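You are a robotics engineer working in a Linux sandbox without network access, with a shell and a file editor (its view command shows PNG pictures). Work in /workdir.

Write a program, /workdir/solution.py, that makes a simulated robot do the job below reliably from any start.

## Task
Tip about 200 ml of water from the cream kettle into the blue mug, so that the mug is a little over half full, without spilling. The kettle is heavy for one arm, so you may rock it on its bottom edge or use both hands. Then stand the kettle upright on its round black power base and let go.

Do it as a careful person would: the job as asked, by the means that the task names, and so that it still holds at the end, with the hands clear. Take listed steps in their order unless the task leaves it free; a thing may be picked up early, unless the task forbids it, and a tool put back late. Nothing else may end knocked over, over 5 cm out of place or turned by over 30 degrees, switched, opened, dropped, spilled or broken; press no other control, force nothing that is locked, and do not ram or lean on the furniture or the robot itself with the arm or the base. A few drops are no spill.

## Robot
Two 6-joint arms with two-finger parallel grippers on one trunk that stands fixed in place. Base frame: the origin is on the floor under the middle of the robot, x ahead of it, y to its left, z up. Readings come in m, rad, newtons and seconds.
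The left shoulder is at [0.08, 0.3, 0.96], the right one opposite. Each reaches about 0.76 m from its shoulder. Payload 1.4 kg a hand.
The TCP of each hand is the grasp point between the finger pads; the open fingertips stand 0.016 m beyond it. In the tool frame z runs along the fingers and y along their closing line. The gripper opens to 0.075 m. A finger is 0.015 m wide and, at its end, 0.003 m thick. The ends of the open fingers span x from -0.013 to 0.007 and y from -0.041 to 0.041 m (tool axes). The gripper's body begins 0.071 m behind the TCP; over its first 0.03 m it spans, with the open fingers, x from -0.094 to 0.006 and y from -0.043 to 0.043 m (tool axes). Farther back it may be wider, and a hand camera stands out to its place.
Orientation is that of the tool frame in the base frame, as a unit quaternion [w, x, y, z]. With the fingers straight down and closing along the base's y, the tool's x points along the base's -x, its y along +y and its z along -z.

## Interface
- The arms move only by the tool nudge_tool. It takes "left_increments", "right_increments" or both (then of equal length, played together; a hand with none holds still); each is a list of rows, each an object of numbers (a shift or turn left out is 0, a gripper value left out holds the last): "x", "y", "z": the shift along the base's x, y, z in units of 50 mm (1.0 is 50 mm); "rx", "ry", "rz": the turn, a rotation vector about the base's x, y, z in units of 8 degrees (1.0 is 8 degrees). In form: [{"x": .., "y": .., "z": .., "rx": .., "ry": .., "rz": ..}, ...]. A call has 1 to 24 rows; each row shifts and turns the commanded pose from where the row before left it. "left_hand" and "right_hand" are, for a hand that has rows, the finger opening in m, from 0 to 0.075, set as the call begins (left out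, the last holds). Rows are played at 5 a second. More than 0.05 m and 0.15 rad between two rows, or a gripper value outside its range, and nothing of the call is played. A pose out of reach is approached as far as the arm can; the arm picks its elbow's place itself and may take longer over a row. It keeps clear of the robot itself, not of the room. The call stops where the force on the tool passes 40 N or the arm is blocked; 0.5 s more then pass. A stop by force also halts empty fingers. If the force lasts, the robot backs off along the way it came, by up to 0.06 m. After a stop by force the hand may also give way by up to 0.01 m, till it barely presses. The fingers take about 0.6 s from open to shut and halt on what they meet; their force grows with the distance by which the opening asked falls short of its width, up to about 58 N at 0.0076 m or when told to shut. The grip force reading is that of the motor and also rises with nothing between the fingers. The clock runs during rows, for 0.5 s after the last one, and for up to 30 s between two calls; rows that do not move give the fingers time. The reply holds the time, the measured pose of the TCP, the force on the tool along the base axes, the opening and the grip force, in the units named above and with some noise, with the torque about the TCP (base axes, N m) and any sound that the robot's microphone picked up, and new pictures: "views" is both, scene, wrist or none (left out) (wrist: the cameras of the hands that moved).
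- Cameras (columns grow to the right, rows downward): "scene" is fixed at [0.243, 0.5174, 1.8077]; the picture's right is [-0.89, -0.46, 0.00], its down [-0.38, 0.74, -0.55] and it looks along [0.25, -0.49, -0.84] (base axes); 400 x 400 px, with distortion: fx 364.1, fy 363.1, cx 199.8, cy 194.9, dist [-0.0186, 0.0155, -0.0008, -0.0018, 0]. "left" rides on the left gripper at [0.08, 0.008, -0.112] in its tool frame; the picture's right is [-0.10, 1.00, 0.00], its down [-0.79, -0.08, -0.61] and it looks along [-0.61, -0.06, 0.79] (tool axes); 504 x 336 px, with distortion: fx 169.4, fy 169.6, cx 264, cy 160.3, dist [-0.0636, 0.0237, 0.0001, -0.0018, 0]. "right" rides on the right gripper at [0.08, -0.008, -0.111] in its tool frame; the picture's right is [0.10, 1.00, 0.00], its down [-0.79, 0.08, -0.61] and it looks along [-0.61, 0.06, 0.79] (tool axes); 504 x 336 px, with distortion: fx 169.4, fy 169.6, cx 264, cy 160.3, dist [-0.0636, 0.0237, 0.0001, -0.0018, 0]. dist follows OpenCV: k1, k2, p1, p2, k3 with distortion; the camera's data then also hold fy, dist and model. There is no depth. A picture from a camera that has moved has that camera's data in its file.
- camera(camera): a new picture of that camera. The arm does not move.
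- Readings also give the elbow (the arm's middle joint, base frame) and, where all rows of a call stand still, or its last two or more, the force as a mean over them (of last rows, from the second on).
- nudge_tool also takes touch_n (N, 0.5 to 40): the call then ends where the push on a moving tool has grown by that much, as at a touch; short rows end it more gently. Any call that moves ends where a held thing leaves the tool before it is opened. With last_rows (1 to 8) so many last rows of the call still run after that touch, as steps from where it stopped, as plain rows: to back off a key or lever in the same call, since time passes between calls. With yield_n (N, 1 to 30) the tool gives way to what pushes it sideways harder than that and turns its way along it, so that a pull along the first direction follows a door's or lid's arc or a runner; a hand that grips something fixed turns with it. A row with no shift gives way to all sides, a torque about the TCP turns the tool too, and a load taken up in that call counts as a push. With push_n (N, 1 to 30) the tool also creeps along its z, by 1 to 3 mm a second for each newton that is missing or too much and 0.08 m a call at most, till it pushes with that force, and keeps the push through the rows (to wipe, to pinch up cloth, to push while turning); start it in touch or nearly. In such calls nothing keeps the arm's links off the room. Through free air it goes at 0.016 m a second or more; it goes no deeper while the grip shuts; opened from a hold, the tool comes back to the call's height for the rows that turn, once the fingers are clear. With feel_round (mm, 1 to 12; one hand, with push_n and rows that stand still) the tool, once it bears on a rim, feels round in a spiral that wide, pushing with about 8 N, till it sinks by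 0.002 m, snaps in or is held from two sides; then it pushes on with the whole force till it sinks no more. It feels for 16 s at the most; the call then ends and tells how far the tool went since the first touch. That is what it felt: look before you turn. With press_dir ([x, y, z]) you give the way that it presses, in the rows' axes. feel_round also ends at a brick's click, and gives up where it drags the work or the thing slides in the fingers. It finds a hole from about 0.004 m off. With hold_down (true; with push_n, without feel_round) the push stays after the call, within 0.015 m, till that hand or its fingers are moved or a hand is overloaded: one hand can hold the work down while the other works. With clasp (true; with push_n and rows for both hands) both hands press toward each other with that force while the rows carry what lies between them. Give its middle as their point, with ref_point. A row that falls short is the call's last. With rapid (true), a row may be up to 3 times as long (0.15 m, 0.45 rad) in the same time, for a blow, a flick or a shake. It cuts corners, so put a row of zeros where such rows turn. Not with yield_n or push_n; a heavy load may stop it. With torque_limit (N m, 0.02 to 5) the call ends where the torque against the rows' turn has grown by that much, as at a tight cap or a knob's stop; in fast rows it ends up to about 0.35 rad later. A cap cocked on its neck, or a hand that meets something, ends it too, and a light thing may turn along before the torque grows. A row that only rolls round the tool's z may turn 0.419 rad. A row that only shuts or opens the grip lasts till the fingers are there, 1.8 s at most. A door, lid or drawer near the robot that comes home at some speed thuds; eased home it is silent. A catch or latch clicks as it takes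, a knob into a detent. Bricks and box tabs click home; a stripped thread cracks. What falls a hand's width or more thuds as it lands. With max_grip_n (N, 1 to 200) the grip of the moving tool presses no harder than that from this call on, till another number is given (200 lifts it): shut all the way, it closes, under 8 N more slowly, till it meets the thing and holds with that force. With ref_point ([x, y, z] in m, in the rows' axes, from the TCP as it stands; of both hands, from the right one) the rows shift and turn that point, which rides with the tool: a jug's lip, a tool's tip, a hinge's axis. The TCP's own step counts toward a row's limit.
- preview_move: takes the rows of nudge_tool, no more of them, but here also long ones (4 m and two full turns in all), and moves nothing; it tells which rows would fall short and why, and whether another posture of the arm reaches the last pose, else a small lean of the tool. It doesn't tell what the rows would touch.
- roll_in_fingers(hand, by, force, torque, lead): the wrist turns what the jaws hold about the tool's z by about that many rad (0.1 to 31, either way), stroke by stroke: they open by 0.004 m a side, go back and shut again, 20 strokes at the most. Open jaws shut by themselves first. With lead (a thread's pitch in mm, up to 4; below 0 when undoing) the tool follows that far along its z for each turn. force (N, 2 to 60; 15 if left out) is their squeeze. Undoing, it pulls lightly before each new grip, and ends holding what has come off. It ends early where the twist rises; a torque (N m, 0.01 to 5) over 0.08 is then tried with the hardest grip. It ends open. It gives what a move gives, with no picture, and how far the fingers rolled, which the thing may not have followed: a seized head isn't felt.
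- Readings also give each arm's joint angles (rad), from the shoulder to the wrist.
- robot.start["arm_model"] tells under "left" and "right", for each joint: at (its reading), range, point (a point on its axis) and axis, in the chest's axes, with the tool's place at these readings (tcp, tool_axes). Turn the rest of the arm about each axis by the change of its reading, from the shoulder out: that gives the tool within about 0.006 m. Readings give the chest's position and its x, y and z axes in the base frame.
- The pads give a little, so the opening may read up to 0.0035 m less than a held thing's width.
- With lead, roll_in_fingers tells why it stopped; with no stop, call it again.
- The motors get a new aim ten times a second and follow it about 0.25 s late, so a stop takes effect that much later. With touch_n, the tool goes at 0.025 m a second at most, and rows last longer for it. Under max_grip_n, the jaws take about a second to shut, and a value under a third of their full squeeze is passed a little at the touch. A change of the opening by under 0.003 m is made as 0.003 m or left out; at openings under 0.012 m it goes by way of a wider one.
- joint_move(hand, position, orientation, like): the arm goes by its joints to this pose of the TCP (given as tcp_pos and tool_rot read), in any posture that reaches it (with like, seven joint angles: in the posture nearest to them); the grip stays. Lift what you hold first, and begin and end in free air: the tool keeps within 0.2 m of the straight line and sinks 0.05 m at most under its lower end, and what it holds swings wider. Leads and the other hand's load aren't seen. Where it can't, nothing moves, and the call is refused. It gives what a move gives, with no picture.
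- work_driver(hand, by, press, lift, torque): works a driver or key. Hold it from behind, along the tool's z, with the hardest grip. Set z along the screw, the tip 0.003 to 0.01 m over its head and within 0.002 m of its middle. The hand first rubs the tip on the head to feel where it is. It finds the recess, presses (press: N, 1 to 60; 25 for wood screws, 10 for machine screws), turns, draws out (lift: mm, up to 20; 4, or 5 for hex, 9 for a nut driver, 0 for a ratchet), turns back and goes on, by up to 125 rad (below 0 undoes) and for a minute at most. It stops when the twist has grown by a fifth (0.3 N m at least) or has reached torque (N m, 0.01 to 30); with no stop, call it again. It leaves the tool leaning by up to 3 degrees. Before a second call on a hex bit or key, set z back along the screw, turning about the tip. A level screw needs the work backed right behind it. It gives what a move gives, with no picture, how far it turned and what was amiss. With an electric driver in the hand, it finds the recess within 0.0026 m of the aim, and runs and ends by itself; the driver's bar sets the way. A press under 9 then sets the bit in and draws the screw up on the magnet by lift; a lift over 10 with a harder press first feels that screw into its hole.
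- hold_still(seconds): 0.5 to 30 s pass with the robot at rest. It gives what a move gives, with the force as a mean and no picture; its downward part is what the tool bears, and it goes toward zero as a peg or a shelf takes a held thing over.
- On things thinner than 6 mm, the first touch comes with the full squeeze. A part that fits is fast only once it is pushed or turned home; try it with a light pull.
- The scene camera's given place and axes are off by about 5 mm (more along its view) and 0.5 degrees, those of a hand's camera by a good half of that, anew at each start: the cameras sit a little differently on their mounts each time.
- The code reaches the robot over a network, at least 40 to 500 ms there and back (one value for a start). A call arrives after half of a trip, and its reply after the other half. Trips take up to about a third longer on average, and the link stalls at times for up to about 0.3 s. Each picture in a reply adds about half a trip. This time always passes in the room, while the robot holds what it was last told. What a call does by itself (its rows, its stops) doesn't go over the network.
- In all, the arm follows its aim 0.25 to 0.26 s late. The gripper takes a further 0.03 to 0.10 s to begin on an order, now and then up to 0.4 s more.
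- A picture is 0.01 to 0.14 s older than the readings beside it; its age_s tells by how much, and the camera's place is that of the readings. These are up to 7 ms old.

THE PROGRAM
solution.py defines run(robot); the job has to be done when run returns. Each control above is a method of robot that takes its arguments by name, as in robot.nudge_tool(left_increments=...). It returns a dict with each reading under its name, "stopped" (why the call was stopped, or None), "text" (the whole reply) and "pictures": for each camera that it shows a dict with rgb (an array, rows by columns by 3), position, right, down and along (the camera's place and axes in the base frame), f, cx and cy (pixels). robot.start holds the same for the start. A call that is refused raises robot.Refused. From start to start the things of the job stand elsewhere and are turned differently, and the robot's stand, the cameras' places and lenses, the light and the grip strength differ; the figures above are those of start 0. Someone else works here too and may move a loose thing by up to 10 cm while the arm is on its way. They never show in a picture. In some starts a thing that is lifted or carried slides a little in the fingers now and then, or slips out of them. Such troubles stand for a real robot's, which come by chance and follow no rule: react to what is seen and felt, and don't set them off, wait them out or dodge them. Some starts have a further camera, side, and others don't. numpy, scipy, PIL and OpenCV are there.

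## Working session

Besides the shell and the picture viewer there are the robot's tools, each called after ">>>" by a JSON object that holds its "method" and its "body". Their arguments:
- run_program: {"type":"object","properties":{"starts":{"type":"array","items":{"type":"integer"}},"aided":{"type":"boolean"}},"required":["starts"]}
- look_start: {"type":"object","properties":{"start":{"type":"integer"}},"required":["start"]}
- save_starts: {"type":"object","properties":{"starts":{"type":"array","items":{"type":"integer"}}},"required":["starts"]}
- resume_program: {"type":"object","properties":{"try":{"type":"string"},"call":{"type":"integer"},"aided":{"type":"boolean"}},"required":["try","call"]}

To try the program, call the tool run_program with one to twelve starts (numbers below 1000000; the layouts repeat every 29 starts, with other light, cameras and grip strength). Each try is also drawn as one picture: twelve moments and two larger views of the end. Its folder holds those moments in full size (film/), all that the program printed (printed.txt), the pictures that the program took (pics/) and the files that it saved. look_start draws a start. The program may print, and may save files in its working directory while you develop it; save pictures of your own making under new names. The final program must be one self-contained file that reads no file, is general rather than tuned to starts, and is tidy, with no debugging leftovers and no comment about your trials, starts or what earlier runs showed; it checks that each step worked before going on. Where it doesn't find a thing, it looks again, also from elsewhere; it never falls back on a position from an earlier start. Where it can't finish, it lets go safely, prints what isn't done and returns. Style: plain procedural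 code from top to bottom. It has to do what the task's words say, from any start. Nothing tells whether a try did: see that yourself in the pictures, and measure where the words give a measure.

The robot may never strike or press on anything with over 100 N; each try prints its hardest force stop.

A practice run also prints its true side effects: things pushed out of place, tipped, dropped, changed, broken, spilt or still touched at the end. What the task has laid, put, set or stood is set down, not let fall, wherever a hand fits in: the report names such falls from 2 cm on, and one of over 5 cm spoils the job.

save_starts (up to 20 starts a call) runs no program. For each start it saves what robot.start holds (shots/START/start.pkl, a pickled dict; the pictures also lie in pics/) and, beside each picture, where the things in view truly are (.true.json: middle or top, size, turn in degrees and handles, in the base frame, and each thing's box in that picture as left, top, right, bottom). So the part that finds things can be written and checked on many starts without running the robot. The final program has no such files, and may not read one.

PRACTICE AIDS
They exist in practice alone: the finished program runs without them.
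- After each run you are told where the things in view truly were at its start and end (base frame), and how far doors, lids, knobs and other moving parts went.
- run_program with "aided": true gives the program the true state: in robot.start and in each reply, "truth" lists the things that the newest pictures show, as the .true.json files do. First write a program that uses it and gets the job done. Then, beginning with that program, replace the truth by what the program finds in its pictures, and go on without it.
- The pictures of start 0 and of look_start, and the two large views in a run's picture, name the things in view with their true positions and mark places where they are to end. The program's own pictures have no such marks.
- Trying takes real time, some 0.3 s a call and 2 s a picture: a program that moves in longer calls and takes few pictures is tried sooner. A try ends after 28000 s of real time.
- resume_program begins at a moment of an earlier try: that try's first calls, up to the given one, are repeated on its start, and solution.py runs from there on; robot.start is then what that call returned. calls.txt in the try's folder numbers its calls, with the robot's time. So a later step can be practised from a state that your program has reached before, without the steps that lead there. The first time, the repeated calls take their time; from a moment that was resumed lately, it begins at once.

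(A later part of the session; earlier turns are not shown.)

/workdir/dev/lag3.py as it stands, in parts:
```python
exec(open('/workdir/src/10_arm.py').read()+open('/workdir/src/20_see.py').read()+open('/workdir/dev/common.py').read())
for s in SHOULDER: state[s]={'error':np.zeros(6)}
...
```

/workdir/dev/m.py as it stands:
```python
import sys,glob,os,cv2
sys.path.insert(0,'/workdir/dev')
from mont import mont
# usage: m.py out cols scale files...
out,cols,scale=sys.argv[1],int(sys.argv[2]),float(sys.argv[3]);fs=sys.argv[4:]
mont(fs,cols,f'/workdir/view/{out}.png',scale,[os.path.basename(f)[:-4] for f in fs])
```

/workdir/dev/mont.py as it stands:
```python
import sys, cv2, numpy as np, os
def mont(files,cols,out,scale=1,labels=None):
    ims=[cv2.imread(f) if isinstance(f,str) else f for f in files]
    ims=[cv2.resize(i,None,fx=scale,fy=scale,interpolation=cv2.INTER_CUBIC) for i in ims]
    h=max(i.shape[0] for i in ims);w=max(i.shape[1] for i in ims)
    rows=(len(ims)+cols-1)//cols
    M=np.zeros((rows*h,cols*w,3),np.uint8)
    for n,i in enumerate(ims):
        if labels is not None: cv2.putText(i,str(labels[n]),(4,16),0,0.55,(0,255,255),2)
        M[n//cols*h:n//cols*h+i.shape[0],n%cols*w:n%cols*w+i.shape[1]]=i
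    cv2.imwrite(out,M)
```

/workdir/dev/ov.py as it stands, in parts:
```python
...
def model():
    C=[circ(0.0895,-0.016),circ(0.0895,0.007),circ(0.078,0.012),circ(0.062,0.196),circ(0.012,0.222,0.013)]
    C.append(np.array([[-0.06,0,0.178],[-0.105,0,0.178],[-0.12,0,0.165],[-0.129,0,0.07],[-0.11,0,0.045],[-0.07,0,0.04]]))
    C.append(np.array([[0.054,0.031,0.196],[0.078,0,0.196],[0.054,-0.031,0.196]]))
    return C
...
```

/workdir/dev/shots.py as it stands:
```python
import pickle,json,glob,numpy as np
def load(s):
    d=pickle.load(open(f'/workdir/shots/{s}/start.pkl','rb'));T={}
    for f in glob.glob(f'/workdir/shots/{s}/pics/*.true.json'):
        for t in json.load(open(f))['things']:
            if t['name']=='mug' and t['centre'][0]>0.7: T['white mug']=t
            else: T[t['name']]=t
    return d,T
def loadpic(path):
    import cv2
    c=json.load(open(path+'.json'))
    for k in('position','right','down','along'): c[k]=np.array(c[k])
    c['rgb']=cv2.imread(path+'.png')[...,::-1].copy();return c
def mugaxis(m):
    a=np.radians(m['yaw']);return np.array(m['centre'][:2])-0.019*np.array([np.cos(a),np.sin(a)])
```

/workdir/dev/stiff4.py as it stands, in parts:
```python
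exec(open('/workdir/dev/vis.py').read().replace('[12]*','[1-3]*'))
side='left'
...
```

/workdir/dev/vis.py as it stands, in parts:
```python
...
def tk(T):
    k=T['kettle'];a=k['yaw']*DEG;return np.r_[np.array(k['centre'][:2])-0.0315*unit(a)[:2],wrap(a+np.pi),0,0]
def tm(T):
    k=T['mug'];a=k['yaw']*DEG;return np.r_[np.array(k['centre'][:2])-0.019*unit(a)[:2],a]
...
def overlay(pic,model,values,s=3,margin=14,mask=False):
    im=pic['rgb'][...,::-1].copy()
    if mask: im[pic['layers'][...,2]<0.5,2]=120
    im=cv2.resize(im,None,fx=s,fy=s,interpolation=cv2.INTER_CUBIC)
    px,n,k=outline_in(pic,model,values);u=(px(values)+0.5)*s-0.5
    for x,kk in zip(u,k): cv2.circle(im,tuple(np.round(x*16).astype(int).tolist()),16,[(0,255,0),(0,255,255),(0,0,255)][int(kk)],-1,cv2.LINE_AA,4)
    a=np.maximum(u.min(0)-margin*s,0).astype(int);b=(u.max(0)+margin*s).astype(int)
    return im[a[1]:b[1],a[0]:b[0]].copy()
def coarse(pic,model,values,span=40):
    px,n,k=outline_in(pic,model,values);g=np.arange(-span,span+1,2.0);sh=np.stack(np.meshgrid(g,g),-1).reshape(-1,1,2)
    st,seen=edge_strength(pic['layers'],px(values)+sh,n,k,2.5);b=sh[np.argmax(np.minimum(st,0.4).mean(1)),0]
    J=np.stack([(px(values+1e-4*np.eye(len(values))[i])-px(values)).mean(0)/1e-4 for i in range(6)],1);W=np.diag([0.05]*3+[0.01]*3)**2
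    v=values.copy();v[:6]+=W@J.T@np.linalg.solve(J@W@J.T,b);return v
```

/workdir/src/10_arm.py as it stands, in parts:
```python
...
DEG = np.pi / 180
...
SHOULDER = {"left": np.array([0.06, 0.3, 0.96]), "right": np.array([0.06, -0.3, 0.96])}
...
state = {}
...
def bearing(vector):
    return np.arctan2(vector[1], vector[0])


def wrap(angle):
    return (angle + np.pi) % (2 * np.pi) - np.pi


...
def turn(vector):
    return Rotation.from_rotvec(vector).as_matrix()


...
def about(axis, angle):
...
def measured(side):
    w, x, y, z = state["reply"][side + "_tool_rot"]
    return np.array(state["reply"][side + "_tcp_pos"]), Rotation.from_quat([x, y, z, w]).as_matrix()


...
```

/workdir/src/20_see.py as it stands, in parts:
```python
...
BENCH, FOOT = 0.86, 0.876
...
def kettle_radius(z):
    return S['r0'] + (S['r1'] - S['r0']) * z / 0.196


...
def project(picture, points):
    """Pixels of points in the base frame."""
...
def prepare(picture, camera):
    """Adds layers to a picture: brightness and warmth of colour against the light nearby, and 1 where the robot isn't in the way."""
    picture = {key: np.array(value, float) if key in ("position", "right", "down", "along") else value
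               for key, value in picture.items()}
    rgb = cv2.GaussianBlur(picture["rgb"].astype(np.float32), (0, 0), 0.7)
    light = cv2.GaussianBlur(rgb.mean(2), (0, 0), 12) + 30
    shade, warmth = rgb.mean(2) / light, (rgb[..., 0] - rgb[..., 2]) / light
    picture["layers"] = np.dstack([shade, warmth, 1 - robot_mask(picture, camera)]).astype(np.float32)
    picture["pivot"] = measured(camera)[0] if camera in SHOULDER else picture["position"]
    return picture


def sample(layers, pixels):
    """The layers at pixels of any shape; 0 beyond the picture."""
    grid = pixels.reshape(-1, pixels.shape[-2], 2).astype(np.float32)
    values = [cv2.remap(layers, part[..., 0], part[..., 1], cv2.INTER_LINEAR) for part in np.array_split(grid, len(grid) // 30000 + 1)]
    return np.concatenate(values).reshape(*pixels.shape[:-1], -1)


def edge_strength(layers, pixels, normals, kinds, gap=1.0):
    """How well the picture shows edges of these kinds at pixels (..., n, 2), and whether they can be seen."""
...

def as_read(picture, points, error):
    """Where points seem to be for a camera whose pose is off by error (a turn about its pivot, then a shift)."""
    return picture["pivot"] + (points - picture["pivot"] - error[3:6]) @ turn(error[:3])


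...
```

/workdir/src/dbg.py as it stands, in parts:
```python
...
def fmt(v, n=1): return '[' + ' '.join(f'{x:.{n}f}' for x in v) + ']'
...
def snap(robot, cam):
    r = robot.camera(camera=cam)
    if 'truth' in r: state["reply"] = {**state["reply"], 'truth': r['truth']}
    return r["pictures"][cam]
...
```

```bash
cd /workdir; python - <<'E'
import sys; sys.path.insert(0,'dev')
from shots import *
for s in range(40):
    d,T=load(s); c=d['pictures']['scene']
    print(s,np.round(c['position'],2),round(c['f']),c['rgb'].shape[:2],[k for k in d['pictures'] if k not in('scene','left','right')], np.round(d['pictures']['side']['position'],2) if 'side' in d['pictures'] else '',end=' | ' if s%2==0 else '\n')
E
python dev/m.py a 5 0.8 $(for s in 0 1 2 3 4 5 6 7 8 9 10 11 12 13 14 15 17 21 24 27; do echo shots/$s/pics/000_scene.png; done)
```

```text
0 [0.24 0.52 1.81] 364 (400, 400) []  | 1 [ 0.39 -0.16  1.98] 409 (400, 400) ['side'] [ 1.24 -0.42  1.33]
2 [ 0.3  -0.15  1.96] 430 (400, 400) ['side'] [ 1.1  -0.53  1.44] | 3 [0.15 0.22 1.94] 416 (400, 400) [] 
4 [ 0.44 -0.11  1.98] 470 (400, 400) ['side'] [ 1.08 -0.53  1.45] | 5 [0.07 0.64 1.63] 422 (400, 400) ['side'] [ 0.66 -0.79  1.37]
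6 [0.62 0.77 2.02] 480 (400, 400) []  | 7 [ 0.54 -0.08  1.97] 348 (400, 400) ['side'] [ 1.45 -0.65  1.49]
8 [0.19 0.62 1.71] 379 (400, 400) ['side'] [ 0.71 -0.8   1.22] | 9 [0.35 0.58 1.81] 420 (400, 400) ['side'] [ 0.73 -0.81  1.25]
10 [ 0.11 -0.03  2.21] 535 (400, 400) ['side'] [0.58 0.83 1.21] | 11 [0.79 0.56 1.72] 339 (400, 400) [] 
12 [0.26 0.28 1.93] 464 (400, 400) ['side'] [ 0.48 -0.79  1.42] | 13 [ 0.19 -0.06  1.89] 420 (400, 400) ['side'] [-0.06  0.98  1.51]
14 [ 0.25 -0.17  1.88] 392 (400, 400) ['side'] [0.27 1.17 1.28] | 15 [0.65 0.61 1.66] 354 (400, 400) ['side'] [0.76 1.05 2.27]
16 [0.24 0.63 1.73] 435 (400, 400) ['side'] [ 1.24 -0.34  1.41] | 17 [ 0.78 -0.49  2.28] 535 (400, 400) ['side'] [0.62 0.81 1.36]
18 [0.76 0.5  1.72] 361 (400, 400) ['side'] [0.59 1.06 2.28] | 19 [ 0.26 -0.1   1.95] 438 (400, 400) ['side'] [ 1.46 -0.69  1.38]
20 [0.31 0.98 1.73] 535 (400, 400) ['side'] [ 0.66 -0.09  1.91] | 21 [0.8  0.54 1.7 ] 406 (400, 400) ['side'] [-0.06  0.98  1.49]
22 [ 0.3  -0.09  1.97] 404 (400, 400) ['side'] [ 1.45 -0.72  1.36] | 23 [ 0.38 -0.06  2.  ] 432 (400, 400) ['side'] [0.75 1.09 1.54]
24 [ 0.51 -0.11  1.98] 478 (400, 400) ['side'] [ 0.72 -0.78  1.35] | 25 [ 0.59 -0.25  1.94] 370 (400, 400) ['side'] [ 0.76 -0.79  1.29]
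26 [0.74 0.62 1.61] 382 (400, 400) ['side'] [ 0.59 -1.12  1.46] | 27 [0.86 0.41 1.77] 451 (400, 400) ['side'] [0.76 0.99 2.33]
28 [ 1.04 -0.26  1.74] 433 (400, 400) ['side'] [ 0.65 -0.81  1.36] | 29 [0.23 0.52 1.8 ] 366 (400, 400) ['side'] [ 0.69 -0.8   1.26]
30 [0.03 0.58 1.68] 403 (400, 400) ['side'] [ 1.24 -0.39  1.37] | 31 [0.27 0.28 1.94] 392 (400, 400) ['side'] [ 1.23 -0.37  1.4 ]
32 [0.22 0.3  1.94] 377 (400, 400) ['side'] [ 1.25 -0.32  1.44] | 33 [0.45 0.34 1.94] 396 (400, 400) ['side'] [ 1.17 -0.5   1.32]
34 [0.3  0.6  1.78] 424 (400, 400) ['side'] [ 1.44 -0.69  1.46] | 35 [0.75 0.56 1.69] 348 (400, 400) [] 
36 [ 0.55 -0.07  1.97] 344 (400, 400) ['side'] [ 1.05 -0.59  1.36] | 37 [ 0.46 -0.05  1.97] 351 (400, 400) ['side'] [ 1.25 -0.37  1.35]
38 [0.34 0.35 1.93] 411 (400, 400) []  | 39 [0.37 0.11 1.91] 410 (400, 400) ['side'] [0.62 0.8  1.35]
```

View /workdir/view/a.png

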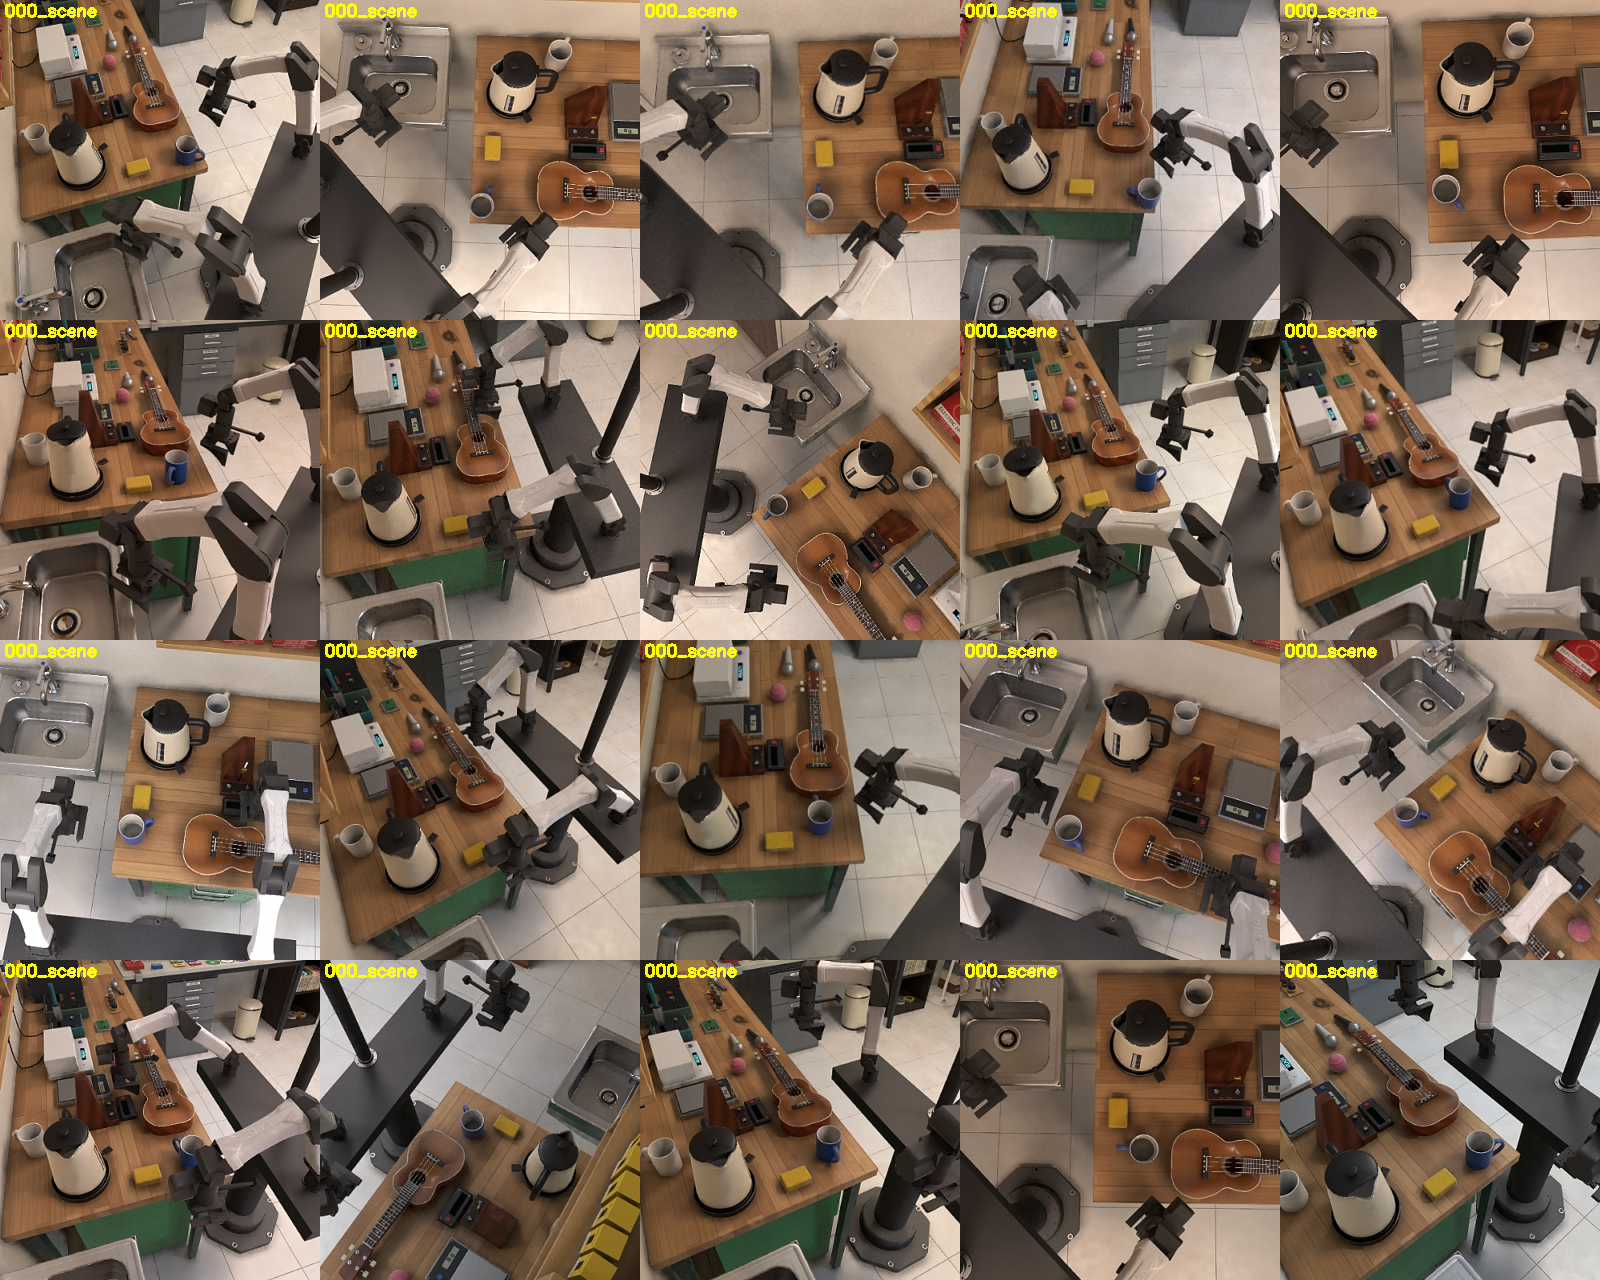

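```bash
cd /workdir; python - <<'E'
s=open('src/20_see.py').read()
i=s.index("def as_read(")
s=s[:i]+'''def as_read(picture, points):
    """Where points seem to be for a camera whose pose is off by its error (a turn about its pivot, then a shift)."""
    return picture["pivot"] + (points - picture["pivot"] - picture["error"][3:]) @ turn(picture["error"][:3])


def pixels_of(picture, points):
    return project(picture, as_read(picture, points))


def eye_of(picture):
    return picture["pivot"] + picture["error"][3:] + turn(picture["error"][:3]) @ (picture["position"] - picture["pivot"])


def outline_in(picture, model, values):
    """A model's visible outline: its pixels, normals and kinds, and how the pixels move with each value.

    The values are the camera's error followed by those of the model."""
    eye = eye_of({**picture, "error": values[:6]})
    parts = [outline((eye - origin) @ axes) for outline, origin, axes in model(values[6:])]
    parts = [rows[rows[:, 10] > 0] for rows in parts]

    def pixels(values, nudge=None):
        points = [origin + (rows[:, :3] + (0 if nudge is None else 0.001 * rows[:, nudge:nudge + 3])) @ axes.T
                  for rows, (_, origin, axes) in zip(parts, model(values[6:]))]
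        return pixels_of({**picture, "error": values[:6]}, np.vstack(points))

    here = pixels(values)
    along, inward = pixels(values, 3) - here, pixels(values, 6) - here
    normals = along[:, ::-1] * [1, -1] / (np.linalg.norm(along, axis=1, keepdims=True) + 1e-9)
    normals *= np.sign((normals * inward).sum(1, keepdims=True))
    return here, normals, np.vstack(parts)[:, 9], lambda step: (pixels(values + 1e-4 * step) - here) / 1e-4


def nearest_edges(picture, model, values, reach):
    """For each point of the outline: how far off the picture's edge is, the trust in that, whether it is in sight, and its slopes."""
    here, normals, kinds, motion = outline_in(picture, model, values)
    offsets = np.arange(-reach, reach + 0.1, 0.25)
    strength, seen = edge_strength(picture["layers"], here + offsets[:, None, None] * normals, normals, kinds)
    best = np.argmax(strength * np.exp(-(offsets[:, None] / (2.4 * reach)) ** 2), 0)
    miss, height = offsets[best], strength[best, np.arange(len(best))]
    trust = np.clip((height - 0.03) / 0.12, 0, 1) * seen.all(0) * (np.abs(miss) < reach)
    return miss, trust, seen.all(0), np.stack([(motion(step) * normals).sum(1) for step in np.eye(len(values))], 1)


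def refine(pictures, model, values, prior, spread, reaches=(6, 4, 3, 2, 2)):
    """Pulls a model onto the edges in pictures. The values are each camera's error, then the model's own.

    Gives the values and, for each picture, the share of the edges in sight that were found and the share in sight."""
    free, own = np.flatnonzero(spread), np.arange(6 * len(pictures), len(values))
    for reach in reaches:
        views = []
        for index, picture in enumerate(pictures):
            columns = np.r_[6 * index + np.arange(6), own]
            *rest, slopes = nearest_edges(picture, model, values[columns], reach)
            views.append((*rest, (slopes @ np.eye(len(values))[columns])[:, free]))
        miss, trust, _, slopes = (np.concatenate(part) for part in zip(*views))
        step = np.zeros(len(free))
        for _ in range(4):
            weight = trust / (1 + ((miss - slopes @ step) / (0.3 * reach)) ** 2) / 1.5**2
            step = np.linalg.solve(slopes.T @ (weight[:, None] * slopes) + np.diag(spread[free] ** -2.0),
                                   slopes.T @ (weight * miss) + (prior - values)[free] / spread[free] ** 2)
        values = values.copy()
        values[free] += step
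    found = [(trust * np.exp(-0.5 * (miss - slopes @ step) ** 2)).sum() / max(seen.sum(), 1) for miss, trust, seen, slopes in views]
    return values, np.array(found), np.array([view[2].mean() for view in views])


def best_shift(picture, model, values, span, step=2.0):
    """The shift in pixels, up to span, at which the outline fits the picture best, and how well it does there."""
    here, normals, kinds, _ = outline_in(picture, model, values)
    steps = np.arange(-span, span + 0.1, step)
    shifts = np.stack(np.meshgrid(steps, steps), -1).reshape(-1, 1, 2)
    scores = np.minimum(edge_strength(picture["layers"], here + shifts, normals, kinds, 0.5 + step)[0], 0.4).mean(1)
    return shifts[np.argmax(scores), 0], scores.max()


def shifted(picture, model, values, spread, shift):
    """The likeliest values that move the outline by shift pixels."""
    motion = outline_in(picture, model, values)[3]
    slopes = np.stack([motion(step).mean(0) for step in np.eye(len(values))], 1)
    weighted = slopes * spread**2
    return values + weighted.T @ np.linalg.solve(weighted @ slopes.T, shift)


def kettle_axes(spout, tilt=0.0, lean=0.0):
    return about("z", spout) @ about("x", lean) @ about("y", tilt)


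def standing_kettle(values):
    """Values: the kettle's x, y and spout bearing, and the base's offset from it."""
    x, y, spout, base_x, base_y = values
    return [(kettle_outline, np.array([x, y, FOOT]), about("z", spout)),
            (base_outline, np.array([x + base_x, y + base_y, FOOT]), np.eye(3))]


def standing_mug(values):
    """Values: the mug's x, y and handle bearing."""
    return [(mug_outline, np.array([values[0], values[1], BENCH]), about("z", values[2]))]


def patch(picture, places, radii, heights, angles):
    """The mean of the layers over a patch of a round thing at each of many places; angles count from the camera's side."""
    facing = np.arctan2(*(eye_of(picture)[:2] - places).T[::-1])[:, None, None] + np.array(angles)
    radii, heights = np.array(radii)[:, None], np.array(heights)[:, None]
    points = np.stack(np.broadcast_arrays(places[:, :1, None] + radii * np.cos(facing), places[:, 1:, None] + radii * np.sin(facing), heights), -1)
    values = sample(picture["layers"], pixels_of(picture, points.reshape(len(places), -1, 3)))
    seen = values[..., 2:] > 0.99
    return np.where(seen.mean(1) > 0.5, (values * seen).sum(1) / np.maximum(seen.sum(1), 1), np.nan)


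def kettle_likeness(picture, places):
    """A light body between a dark lid and a dark foot."""
    heights, front = np.array([0.04, 0.08, 0.12, 0.16]), np.linspace(-1, 1, 7)
    body = patch(picture, places, kettle_radius(heights), FOOT + heights, front)[:, 0]
    lid = patch(picture, places, [0.02, 0.045], [FOOT + 0.2] * 2, np.arange(8) * np.pi / 4)[:, 0]
    foot = patch(picture, places, [0.083, 0.089], [FOOT + 0.006, FOOT - 0.005], front)[:, 0]
    return body - np.maximum(lid, foot)


def mug_likeness(picture, places):
    """A blue side against warmer colours round it and in its mouth."""
    around = np.arange(12) * np.pi / 6
    side = patch(picture, places, [0.038] * 3, BENCH + np.array([0.03, 0.055, 0.08]), np.linspace(-1.2, 1.2, 7))[:, 1]
    mouth = patch(picture, places, [0.012, 0.026], [BENCH + 0.095] * 2, around)[:, 1]
    beside = patch(picture, places, [0.052, 0.052], BENCH + np.array([0.0, 0.04]), [-1.8, -1.3, 1.3, 1.8])[:, 1]
    return np.minimum(mouth, beside) + 0.3 * beside - 1.3 * side


def search(picture, model, likeness, extra=(), near=None):
    """Looks for a thing all over the bench, or within 0.14 m of a place. Gives its values, or None."""
    places = np.stack(np.meshgrid(np.arange(0.2, 1.05, 0.007), np.arange(-0.7, 0.7, 0.007)), -1).reshape(-1, 2)
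    if near is not None:
        places = places[np.linalg.norm(places - near[:2], axis=1) < 0.14]
    scores = np.nan_to_num(likeness(picture, places), nan=-1)
    spread = np.r_[np.zeros(6), 0.02, 0.02, 0.3, extra]
    best, top = (0, None), scores.max()
    for _ in range(4):
        place, like = places[np.argmax(scores)], scores.max()
        if like <= max(0.5 * top, 0.05):
            break
        scores[np.linalg.norm(places - place, axis=1) < 0.05] = -1
        trials = [np.r_[picture["error"], place, angle, np.zeros(len(extra))] for angle in np.arange(-180, 180, 10) * DEG]
        fits = [best_shift(picture, model, values, 4, 1.0) for values in trials]
        for index in np.argsort([-score for _, score in fits])[:3]:
            values = shifted(picture, model, trials[index], spread * (np.arange(len(spread)) < 8), fits[index][0])
            values, found, in_sight = refine([picture], model, values, values, spread, (3, 2, 2, 2))
            if DBG: print('   ', values[6:9].round(3), round(like, 2), found.round(2), in_sight.round(2))
            merit = found[0] * min(in_sight[0] / 0.7, 1) * like
            if found[0] > 0.5 and in_sight[0] > 0.55 and merit > best[0]:
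                best = (merit, values[6:])
    return best[1]
DBG = False


def look_by_hand(robot, side, model, guess, spread, span=30, doubt=1.0):
    """Fits a thing in a hand's picture and learns the error of that hand's reading. None if it isn't there."""
    picture = prepare(snap(robot, side), side)
    prior = np.r_[picture["error"], guess]
    spread = np.r_[doubt * np.repeat([3 * DEG, 0.01], 3), spread]
    values = shifted(picture, model, prior, spread, best_shift(picture, model, prior, span)[0])
    values, (found,), (in_sight,) = refine([picture], model, values, prior, spread)
    print(f'  fit {side} rot{fmt(values[:3] / DEG)} sh{fmt(values[3:6] * 1000)} d{fmt((values[6:] - guess) * 1000, 0)} q={found:.2f} s={in_sight:.2f}')
    FITS.append((picture, model.__name__, values, prior, spread)); pickle.dump(FITS, open('fits.pkl', 'wb'))
    if found < 0.4 or in_sight < 0.25:
        return None
    state[side]["error"] = values[:6]
    return values[6:]
'''
s=s.replace('''    picture["pivot"] = measured(camera)[0] if camera in SHOULDER else picture["position"]
''','''    picture["pivot"] = measured(camera)[0] if camera in SHOULDER else picture["position"]
    picture["error"] = state[camera]["error"] if camera in SHOULDER else np.zeros(6)
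''')
open('src/20_see.py','w').write(s)
s=open('dev/vis.py').read()
s=s.replace("px,n,k=outline_in(pic,model,values);u=(px(values)+0.5)*s-0.5","px,n,k,_=outline_in(pic,model,values);u=(px+0.5)*s-0.5").replace('[12]*','[1-3]*')
s=s[:s.index('def coarse')]+"for _s in SHOULDER: state[_s]={'error':np.zeros(6)}\n"
open('dev/vis.py','w').write(s)
E
cat > dev/srch.py <<'E'
exec(open('/workdir/dev/vis.py').read())
import time
DBG=len(sys.argv)>2
ov=[]
for s in (map(int,sys.argv[2:]) if DBG else range(40)):
    d,T=load(s); state['reply']=d; cam=sys.argv[1]
    if cam not in d['pictures']: continue
    pic=prepare(d['pictures'][cam],cam); t=time.time()
    k=search(pic,standing_kettle,kettle_likeness,(0.003,0.003)); m=search(pic,standing_mug,mug_likeness)
    f=lambda v,w:'none' if v is None else f'{(v[:2]-w[:2])*1000} {wrap(v[2]-w[2])/DEG:.0f}'
    np.set_printoptions(precision=0); print(s,f(k,tk(T)),'|',f(m,tm(T)),f'{time.time()-t:.1f}s'); np.set_printoptions(precision=3)
E
python dev/srch.py scene
```

```text
0 [-10.  -8.] -0 | [-11.  -6.] -0 1.0s
1 [-1. -1.] 0 | none 0.9s
2 [-12.   3.] 74 | none 0.8s
3 [-1.  3.] 12 | none 0.9s
4 [ 3. -7.] 0 | none 0.8s
5 [14. -4.] 3 | [15. -6.] -149 0.8s
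6 [ 8. -7.] 1 | none 0.8s
7 [-9. -5.] -1 | [ 401. -140.] -71 0.8s
8 [-1. -1.] -0 | [-2. -3.] 0 0.8s
9 [ 17. -11.] -0 | [ 21. -15.] 0 1.2s
10 [10. -6.] -0 | [  -3. -351.] 170 1.2s
11 [-7.  8.] 0 | [  20. -808.] -147 1.1s
12 [ 6. -3.] 27 | [ 4. -1.] -0 1.1s
13 [11. -3.] -0 | [ 6. -2.] 0 1.0s
14 [-14.   7.] -0 | [-15.   7.] 1 1.0s
15 [-4.  6.] -0 | [   6. -538.] 158 1.0s
16 [  6. -10.] 1 | [  2. -15.] -1 0.9s
17 [-0. 18.] -1 | none 0.8s
18 [ 10. -11.] 0 | [  4. -11.] -0 1.0s
19 [5. 9.] 78 | none 0.9s
20 [-7.  5.] -0 | none 1.2s
21 [  8. -10.] -0 | [ 7. -8.] 165 1.0s
22 [ 0. -5.] 1 | none 0.9s
23 [-1. -3.] 0 | none 0.9s
24 [  7. -10.] -0 | [-9. 52.] -99 1.0s
25 [4. 1.] -1 | [ 172. -205.] 46 0.9s
26 [ 3. -9.] -0 | [  2. -10.] 1 1.3s
27 [-9. -0.] -1 | [-10.   4.] -0 1.3s
28 [-5.  2.] 176 | [-3. -5.] 0 1.5s
29 [ 6. -8.] 7 | [ 2. -7.] 0 0.8s
30 [13.  1.] 2 | [10.  0.] -0 0.7s
31 [17.  2.] 27 | [16.  5.] 1 0.8s
32 [8. 3.] 27 | none 0.8s
33 [3. 9.] 6 | [ 517. -580.] -123 0.9s
34 [6. 4.] 0 | [6. 3.] 1 0.8s
35 [4. 3.] 0 | none 0.8s
36 [ 1. -0.] -0 | [ 416. -135.] -71 0.8s
37 [-10.   2.] 1 | none 0.8s
38 [ -5. -10.] 3 | [ -5. -16.] 0 0.9s
39 [2. 4.] -0 | [ 54. -27.] -118 0.7s
```

```bash
cd /workdir; cat > dev/srch2.py <<'E'
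exec(open('/workdir/dev/vis.py').read())
ov=[];lab=[]
for s in map(int,sys.argv[2:]):
    d,T=load(s); state['reply']=d; pic=prepare(d['pictures']['scene'],'scene')
    if sys.argv[1]=='m': model,v,lk=standing_mug,np.r_[np.zeros(6),tm(T)],mug_likeness
    else: model,v,lk=standing_kettle,np.r_[np.zeros(6),tk(T)],kettle_likeness
    sp=np.r_[np.zeros(6),0.02,0.02,0,np.zeros(len(v)-9)]
    v=shifted(pic,model,v,sp,best_shift(pic,model,v,8,1.0)[0]); v,q,ins=refine([pic],model,v,v,sp,(3,2,2))
    o=overlay(pic,model,v,5 if sys.argv[1]=='m' else 3,6)
    ov.append(o);lab.append(f'{s} q{q[0]:.2f} s{ins[0]:.2f} l{lk(pic,v[None,6:8])[0]:.2f}')
mont(ov,6 if sys.argv[1]=='m' else 4,'/workdir/view/a.png',1,lab)
E
python dev/srch2.py m 1 2 3 4 7 10 15 17 19 20 22 23 24 25 32 33 36 37 39 0 5 21 35 13
```

```text
(no output)
```

View /workdir/view/a.png

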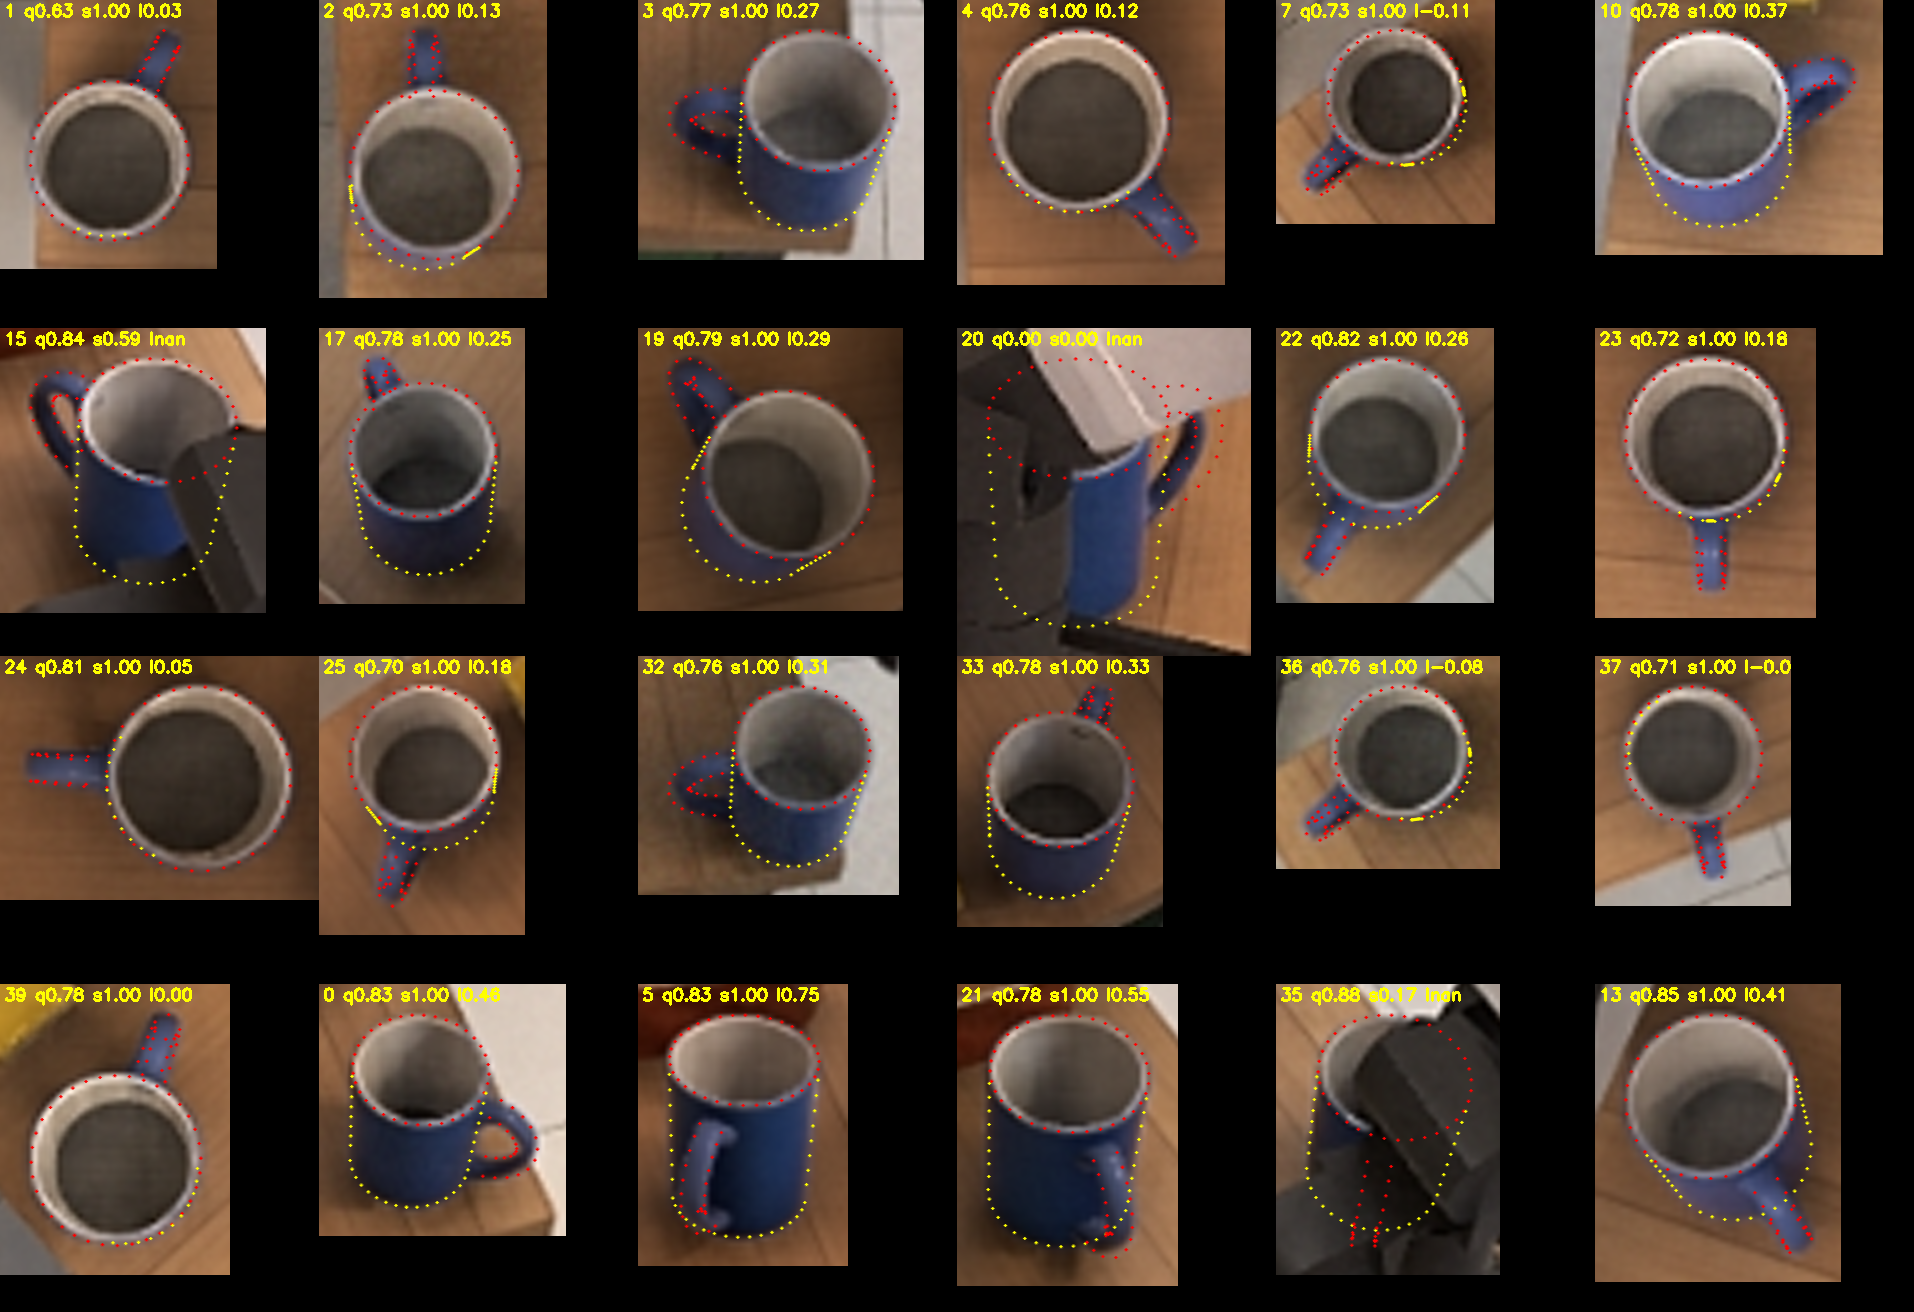

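```bash
cd /workdir; python dev/srch2.py k 2 3 12 19 28 31 32 29; python dev/srch.py scene 2 3 12 28 | cut -c1-100
```

```text
    [0.76  0.094 0.54 ] 0.72 [0.67] [1.]
    [ 0.76   0.094 -2.808] 0.72 [0.66] [1.]
    [ 0.76   0.094 -2.642] 0.72 [0.67] [1.]
    [ 0.851 -0.223  2.781] 0.46 [0.43] [1.]
    [ 0.847 -0.222  2.645] 0.46 [0.41] [1.]
    [ 0.85  -0.223 -0.856] 0.46 [0.38] [0.99]
    [ 0.491 -0.093 -2.287] 0.4 [0.4] [1.]
    [ 0.498 -0.088  2.994] 0.4 [0.35] [1.]
    [ 0.491 -0.093  2.722] 0.4 [0.33] [1.]
    [ 0.603 -0.31   2.597] 0.39 [0.31] [0.98]
    [ 0.602 -0.311  0.764] 0.39 [0.33] [0.97]
    [ 0.594 -0.308  0.491] 0.39 [0.26] [0.95]
    [ 0.838 -0.255  2.095] 0.36 [0.4] [1.]
    [ 0.838 -0.254  1.297] 0.36 [0.35] [1.]
    [ 0.839 -0.259  2.082] 0.36 [0.42] [1.]
2 [-12.   3.] 74 | none 0.9s
    [ 0.771  0.093 -3.093] 0.66 [0.69] [1.]
    [0.771 0.093 2.569] 0.66 [0.7] [1.]
    [0.771 0.093 2.748] 0.66 [0.69] [1.]
    [ 0.917  0.017 -2.962] 0.34 [0.39] [1.]
    [0.916 0.017 0.382] 0.34 [0.42] [1.]
    [ 0.917  0.017 -2.784] 0.34 [0.37] [1.]
    [ 0.445 -0.145  2.397] 0.32 [0.31] [1.]
    [ 0.444 -0.142  2.323] 0.32 [0.32] [1.]
    [ 0.443 -0.142 -3.06 ] 0.32 [0.3] [1.]
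    [ 0.836 -0.244  0.458] 0.32 [0.4] [1.]
    [ 0.839 -0.246  0.767] 0.32 [0.38] [1.]
    [ 0.839 -0.243  0.69 ] 0.32 [0.4] [1.]
    [0.602 0.128 0.917] 0.31 [0.3] [1.]
    [0.603 0.132 1.072] 0.31 [0.28] [1.]
    [ 0.602  0.131 -2.616] 0.31 [0.27] [1.]
3 [-1.  3.] 12 | none 0.8s
    [0.778 0.087 2.824] 0.65 [0.71] [1.]
    [0.777 0.087 2.465] 0.65 [0.68] [1.]
    [0.777 0.087 2.562] 0.65 [0.68] [1.]
    [ 0.537 -0.136 -0.632] 0.51 [0.84] [1.]
    [ 0.537 -0.136 -0.585] 0.51 [0.82] [1.]
    [ 0.538 -0.136 -0.909] 0.51 [0.82] [1.]
    [ 1.051  0.044 -3.006] 0.36 [0.32] [1.]
    [1.05  0.043 2.245] 0.36 [0.35] [1.]
    [1.047 0.044 2.105] 0.36 [0.35] [1.]
    [ 1.016 -0.329  2.929] 0.35 [0.37] [1.]
    [ 0.997 -0.312  2.89 ] 0.35 [0.4] [1.]
    [ 0.996 -0.311  2.707] 0.35 [0.35] [1.]
    [ 0.709  0.272 -2.083] 0.34 [0.24] [1.]
    [ 0.711  0.273 -1.906] 0.34 [0.25] [1.]
    [ 0.716  0.264 -2.259] 0.34 [0.18] [1.]
12 [ 6. -3.] 27 | [ 4. -1.] -0 0.8s
    [ 0.767  0.092 -0.856] 0.47 [0.71] [1.]
    [ 0.767  0.092 -0.72 ] 0.47 [0.69] [1.]
    [ 0.767  0.092 -0.999] 0.47 [0.67] [1.]
    [ 0.359 -0.218 -2.613] 0.44 [0.21] [0.59]
    [ 0.358 -0.22  -2.785] 0.44 [0.17] [0.64]
    [ 0.358 -0.219  0.782] 0.44 [0.23] [0.43]
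    [ 0.398  0.021 -3.027] 0.3 [0.13] [1.]
    [ 0.398  0.022 -0.342] 0.3 [0.12] [1.]
    [ 0.397  0.022 -0.178] 0.3 [0.13] [1.]
    [ 0.463 -0.152 -0.994] 0.43 [0.85] [1.]
    [ 0.463 -0.152 -3.136] 0.43 [0.81] [1.]
    [ 0.462 -0.151 -0.965] 0.43 [0.77] [1.]
    [ 0.969  0.128 -1.922] 0.38 [0.25] [0.99]
    [ 0.973  0.112 -2.125] 0.38 [0.24] [0.9]
    [ 0.96   0.128 -1.743] 0.38 [0.22] [1.]
    [ 0.685 -0.358 -0.214] 0.33 [0.38] [1.]
    [ 0.684 -0.358  0.022] 0.33 [0.37] [1.]
    [ 0.686 -0.359 -0.413] 0.33 [0.38] [0.98]
    [0.829 0.081 1.583] 0.29 [0.44] [1.]
    [ 0.827  0.084 -1.742] 0.29 [0.48] [1.]
    [0.825 0.087 2.62 ] 0.29 [0.46] [1.]
28 [-5.  2.] 176 | [-3. -5.] 0 1.1s
```

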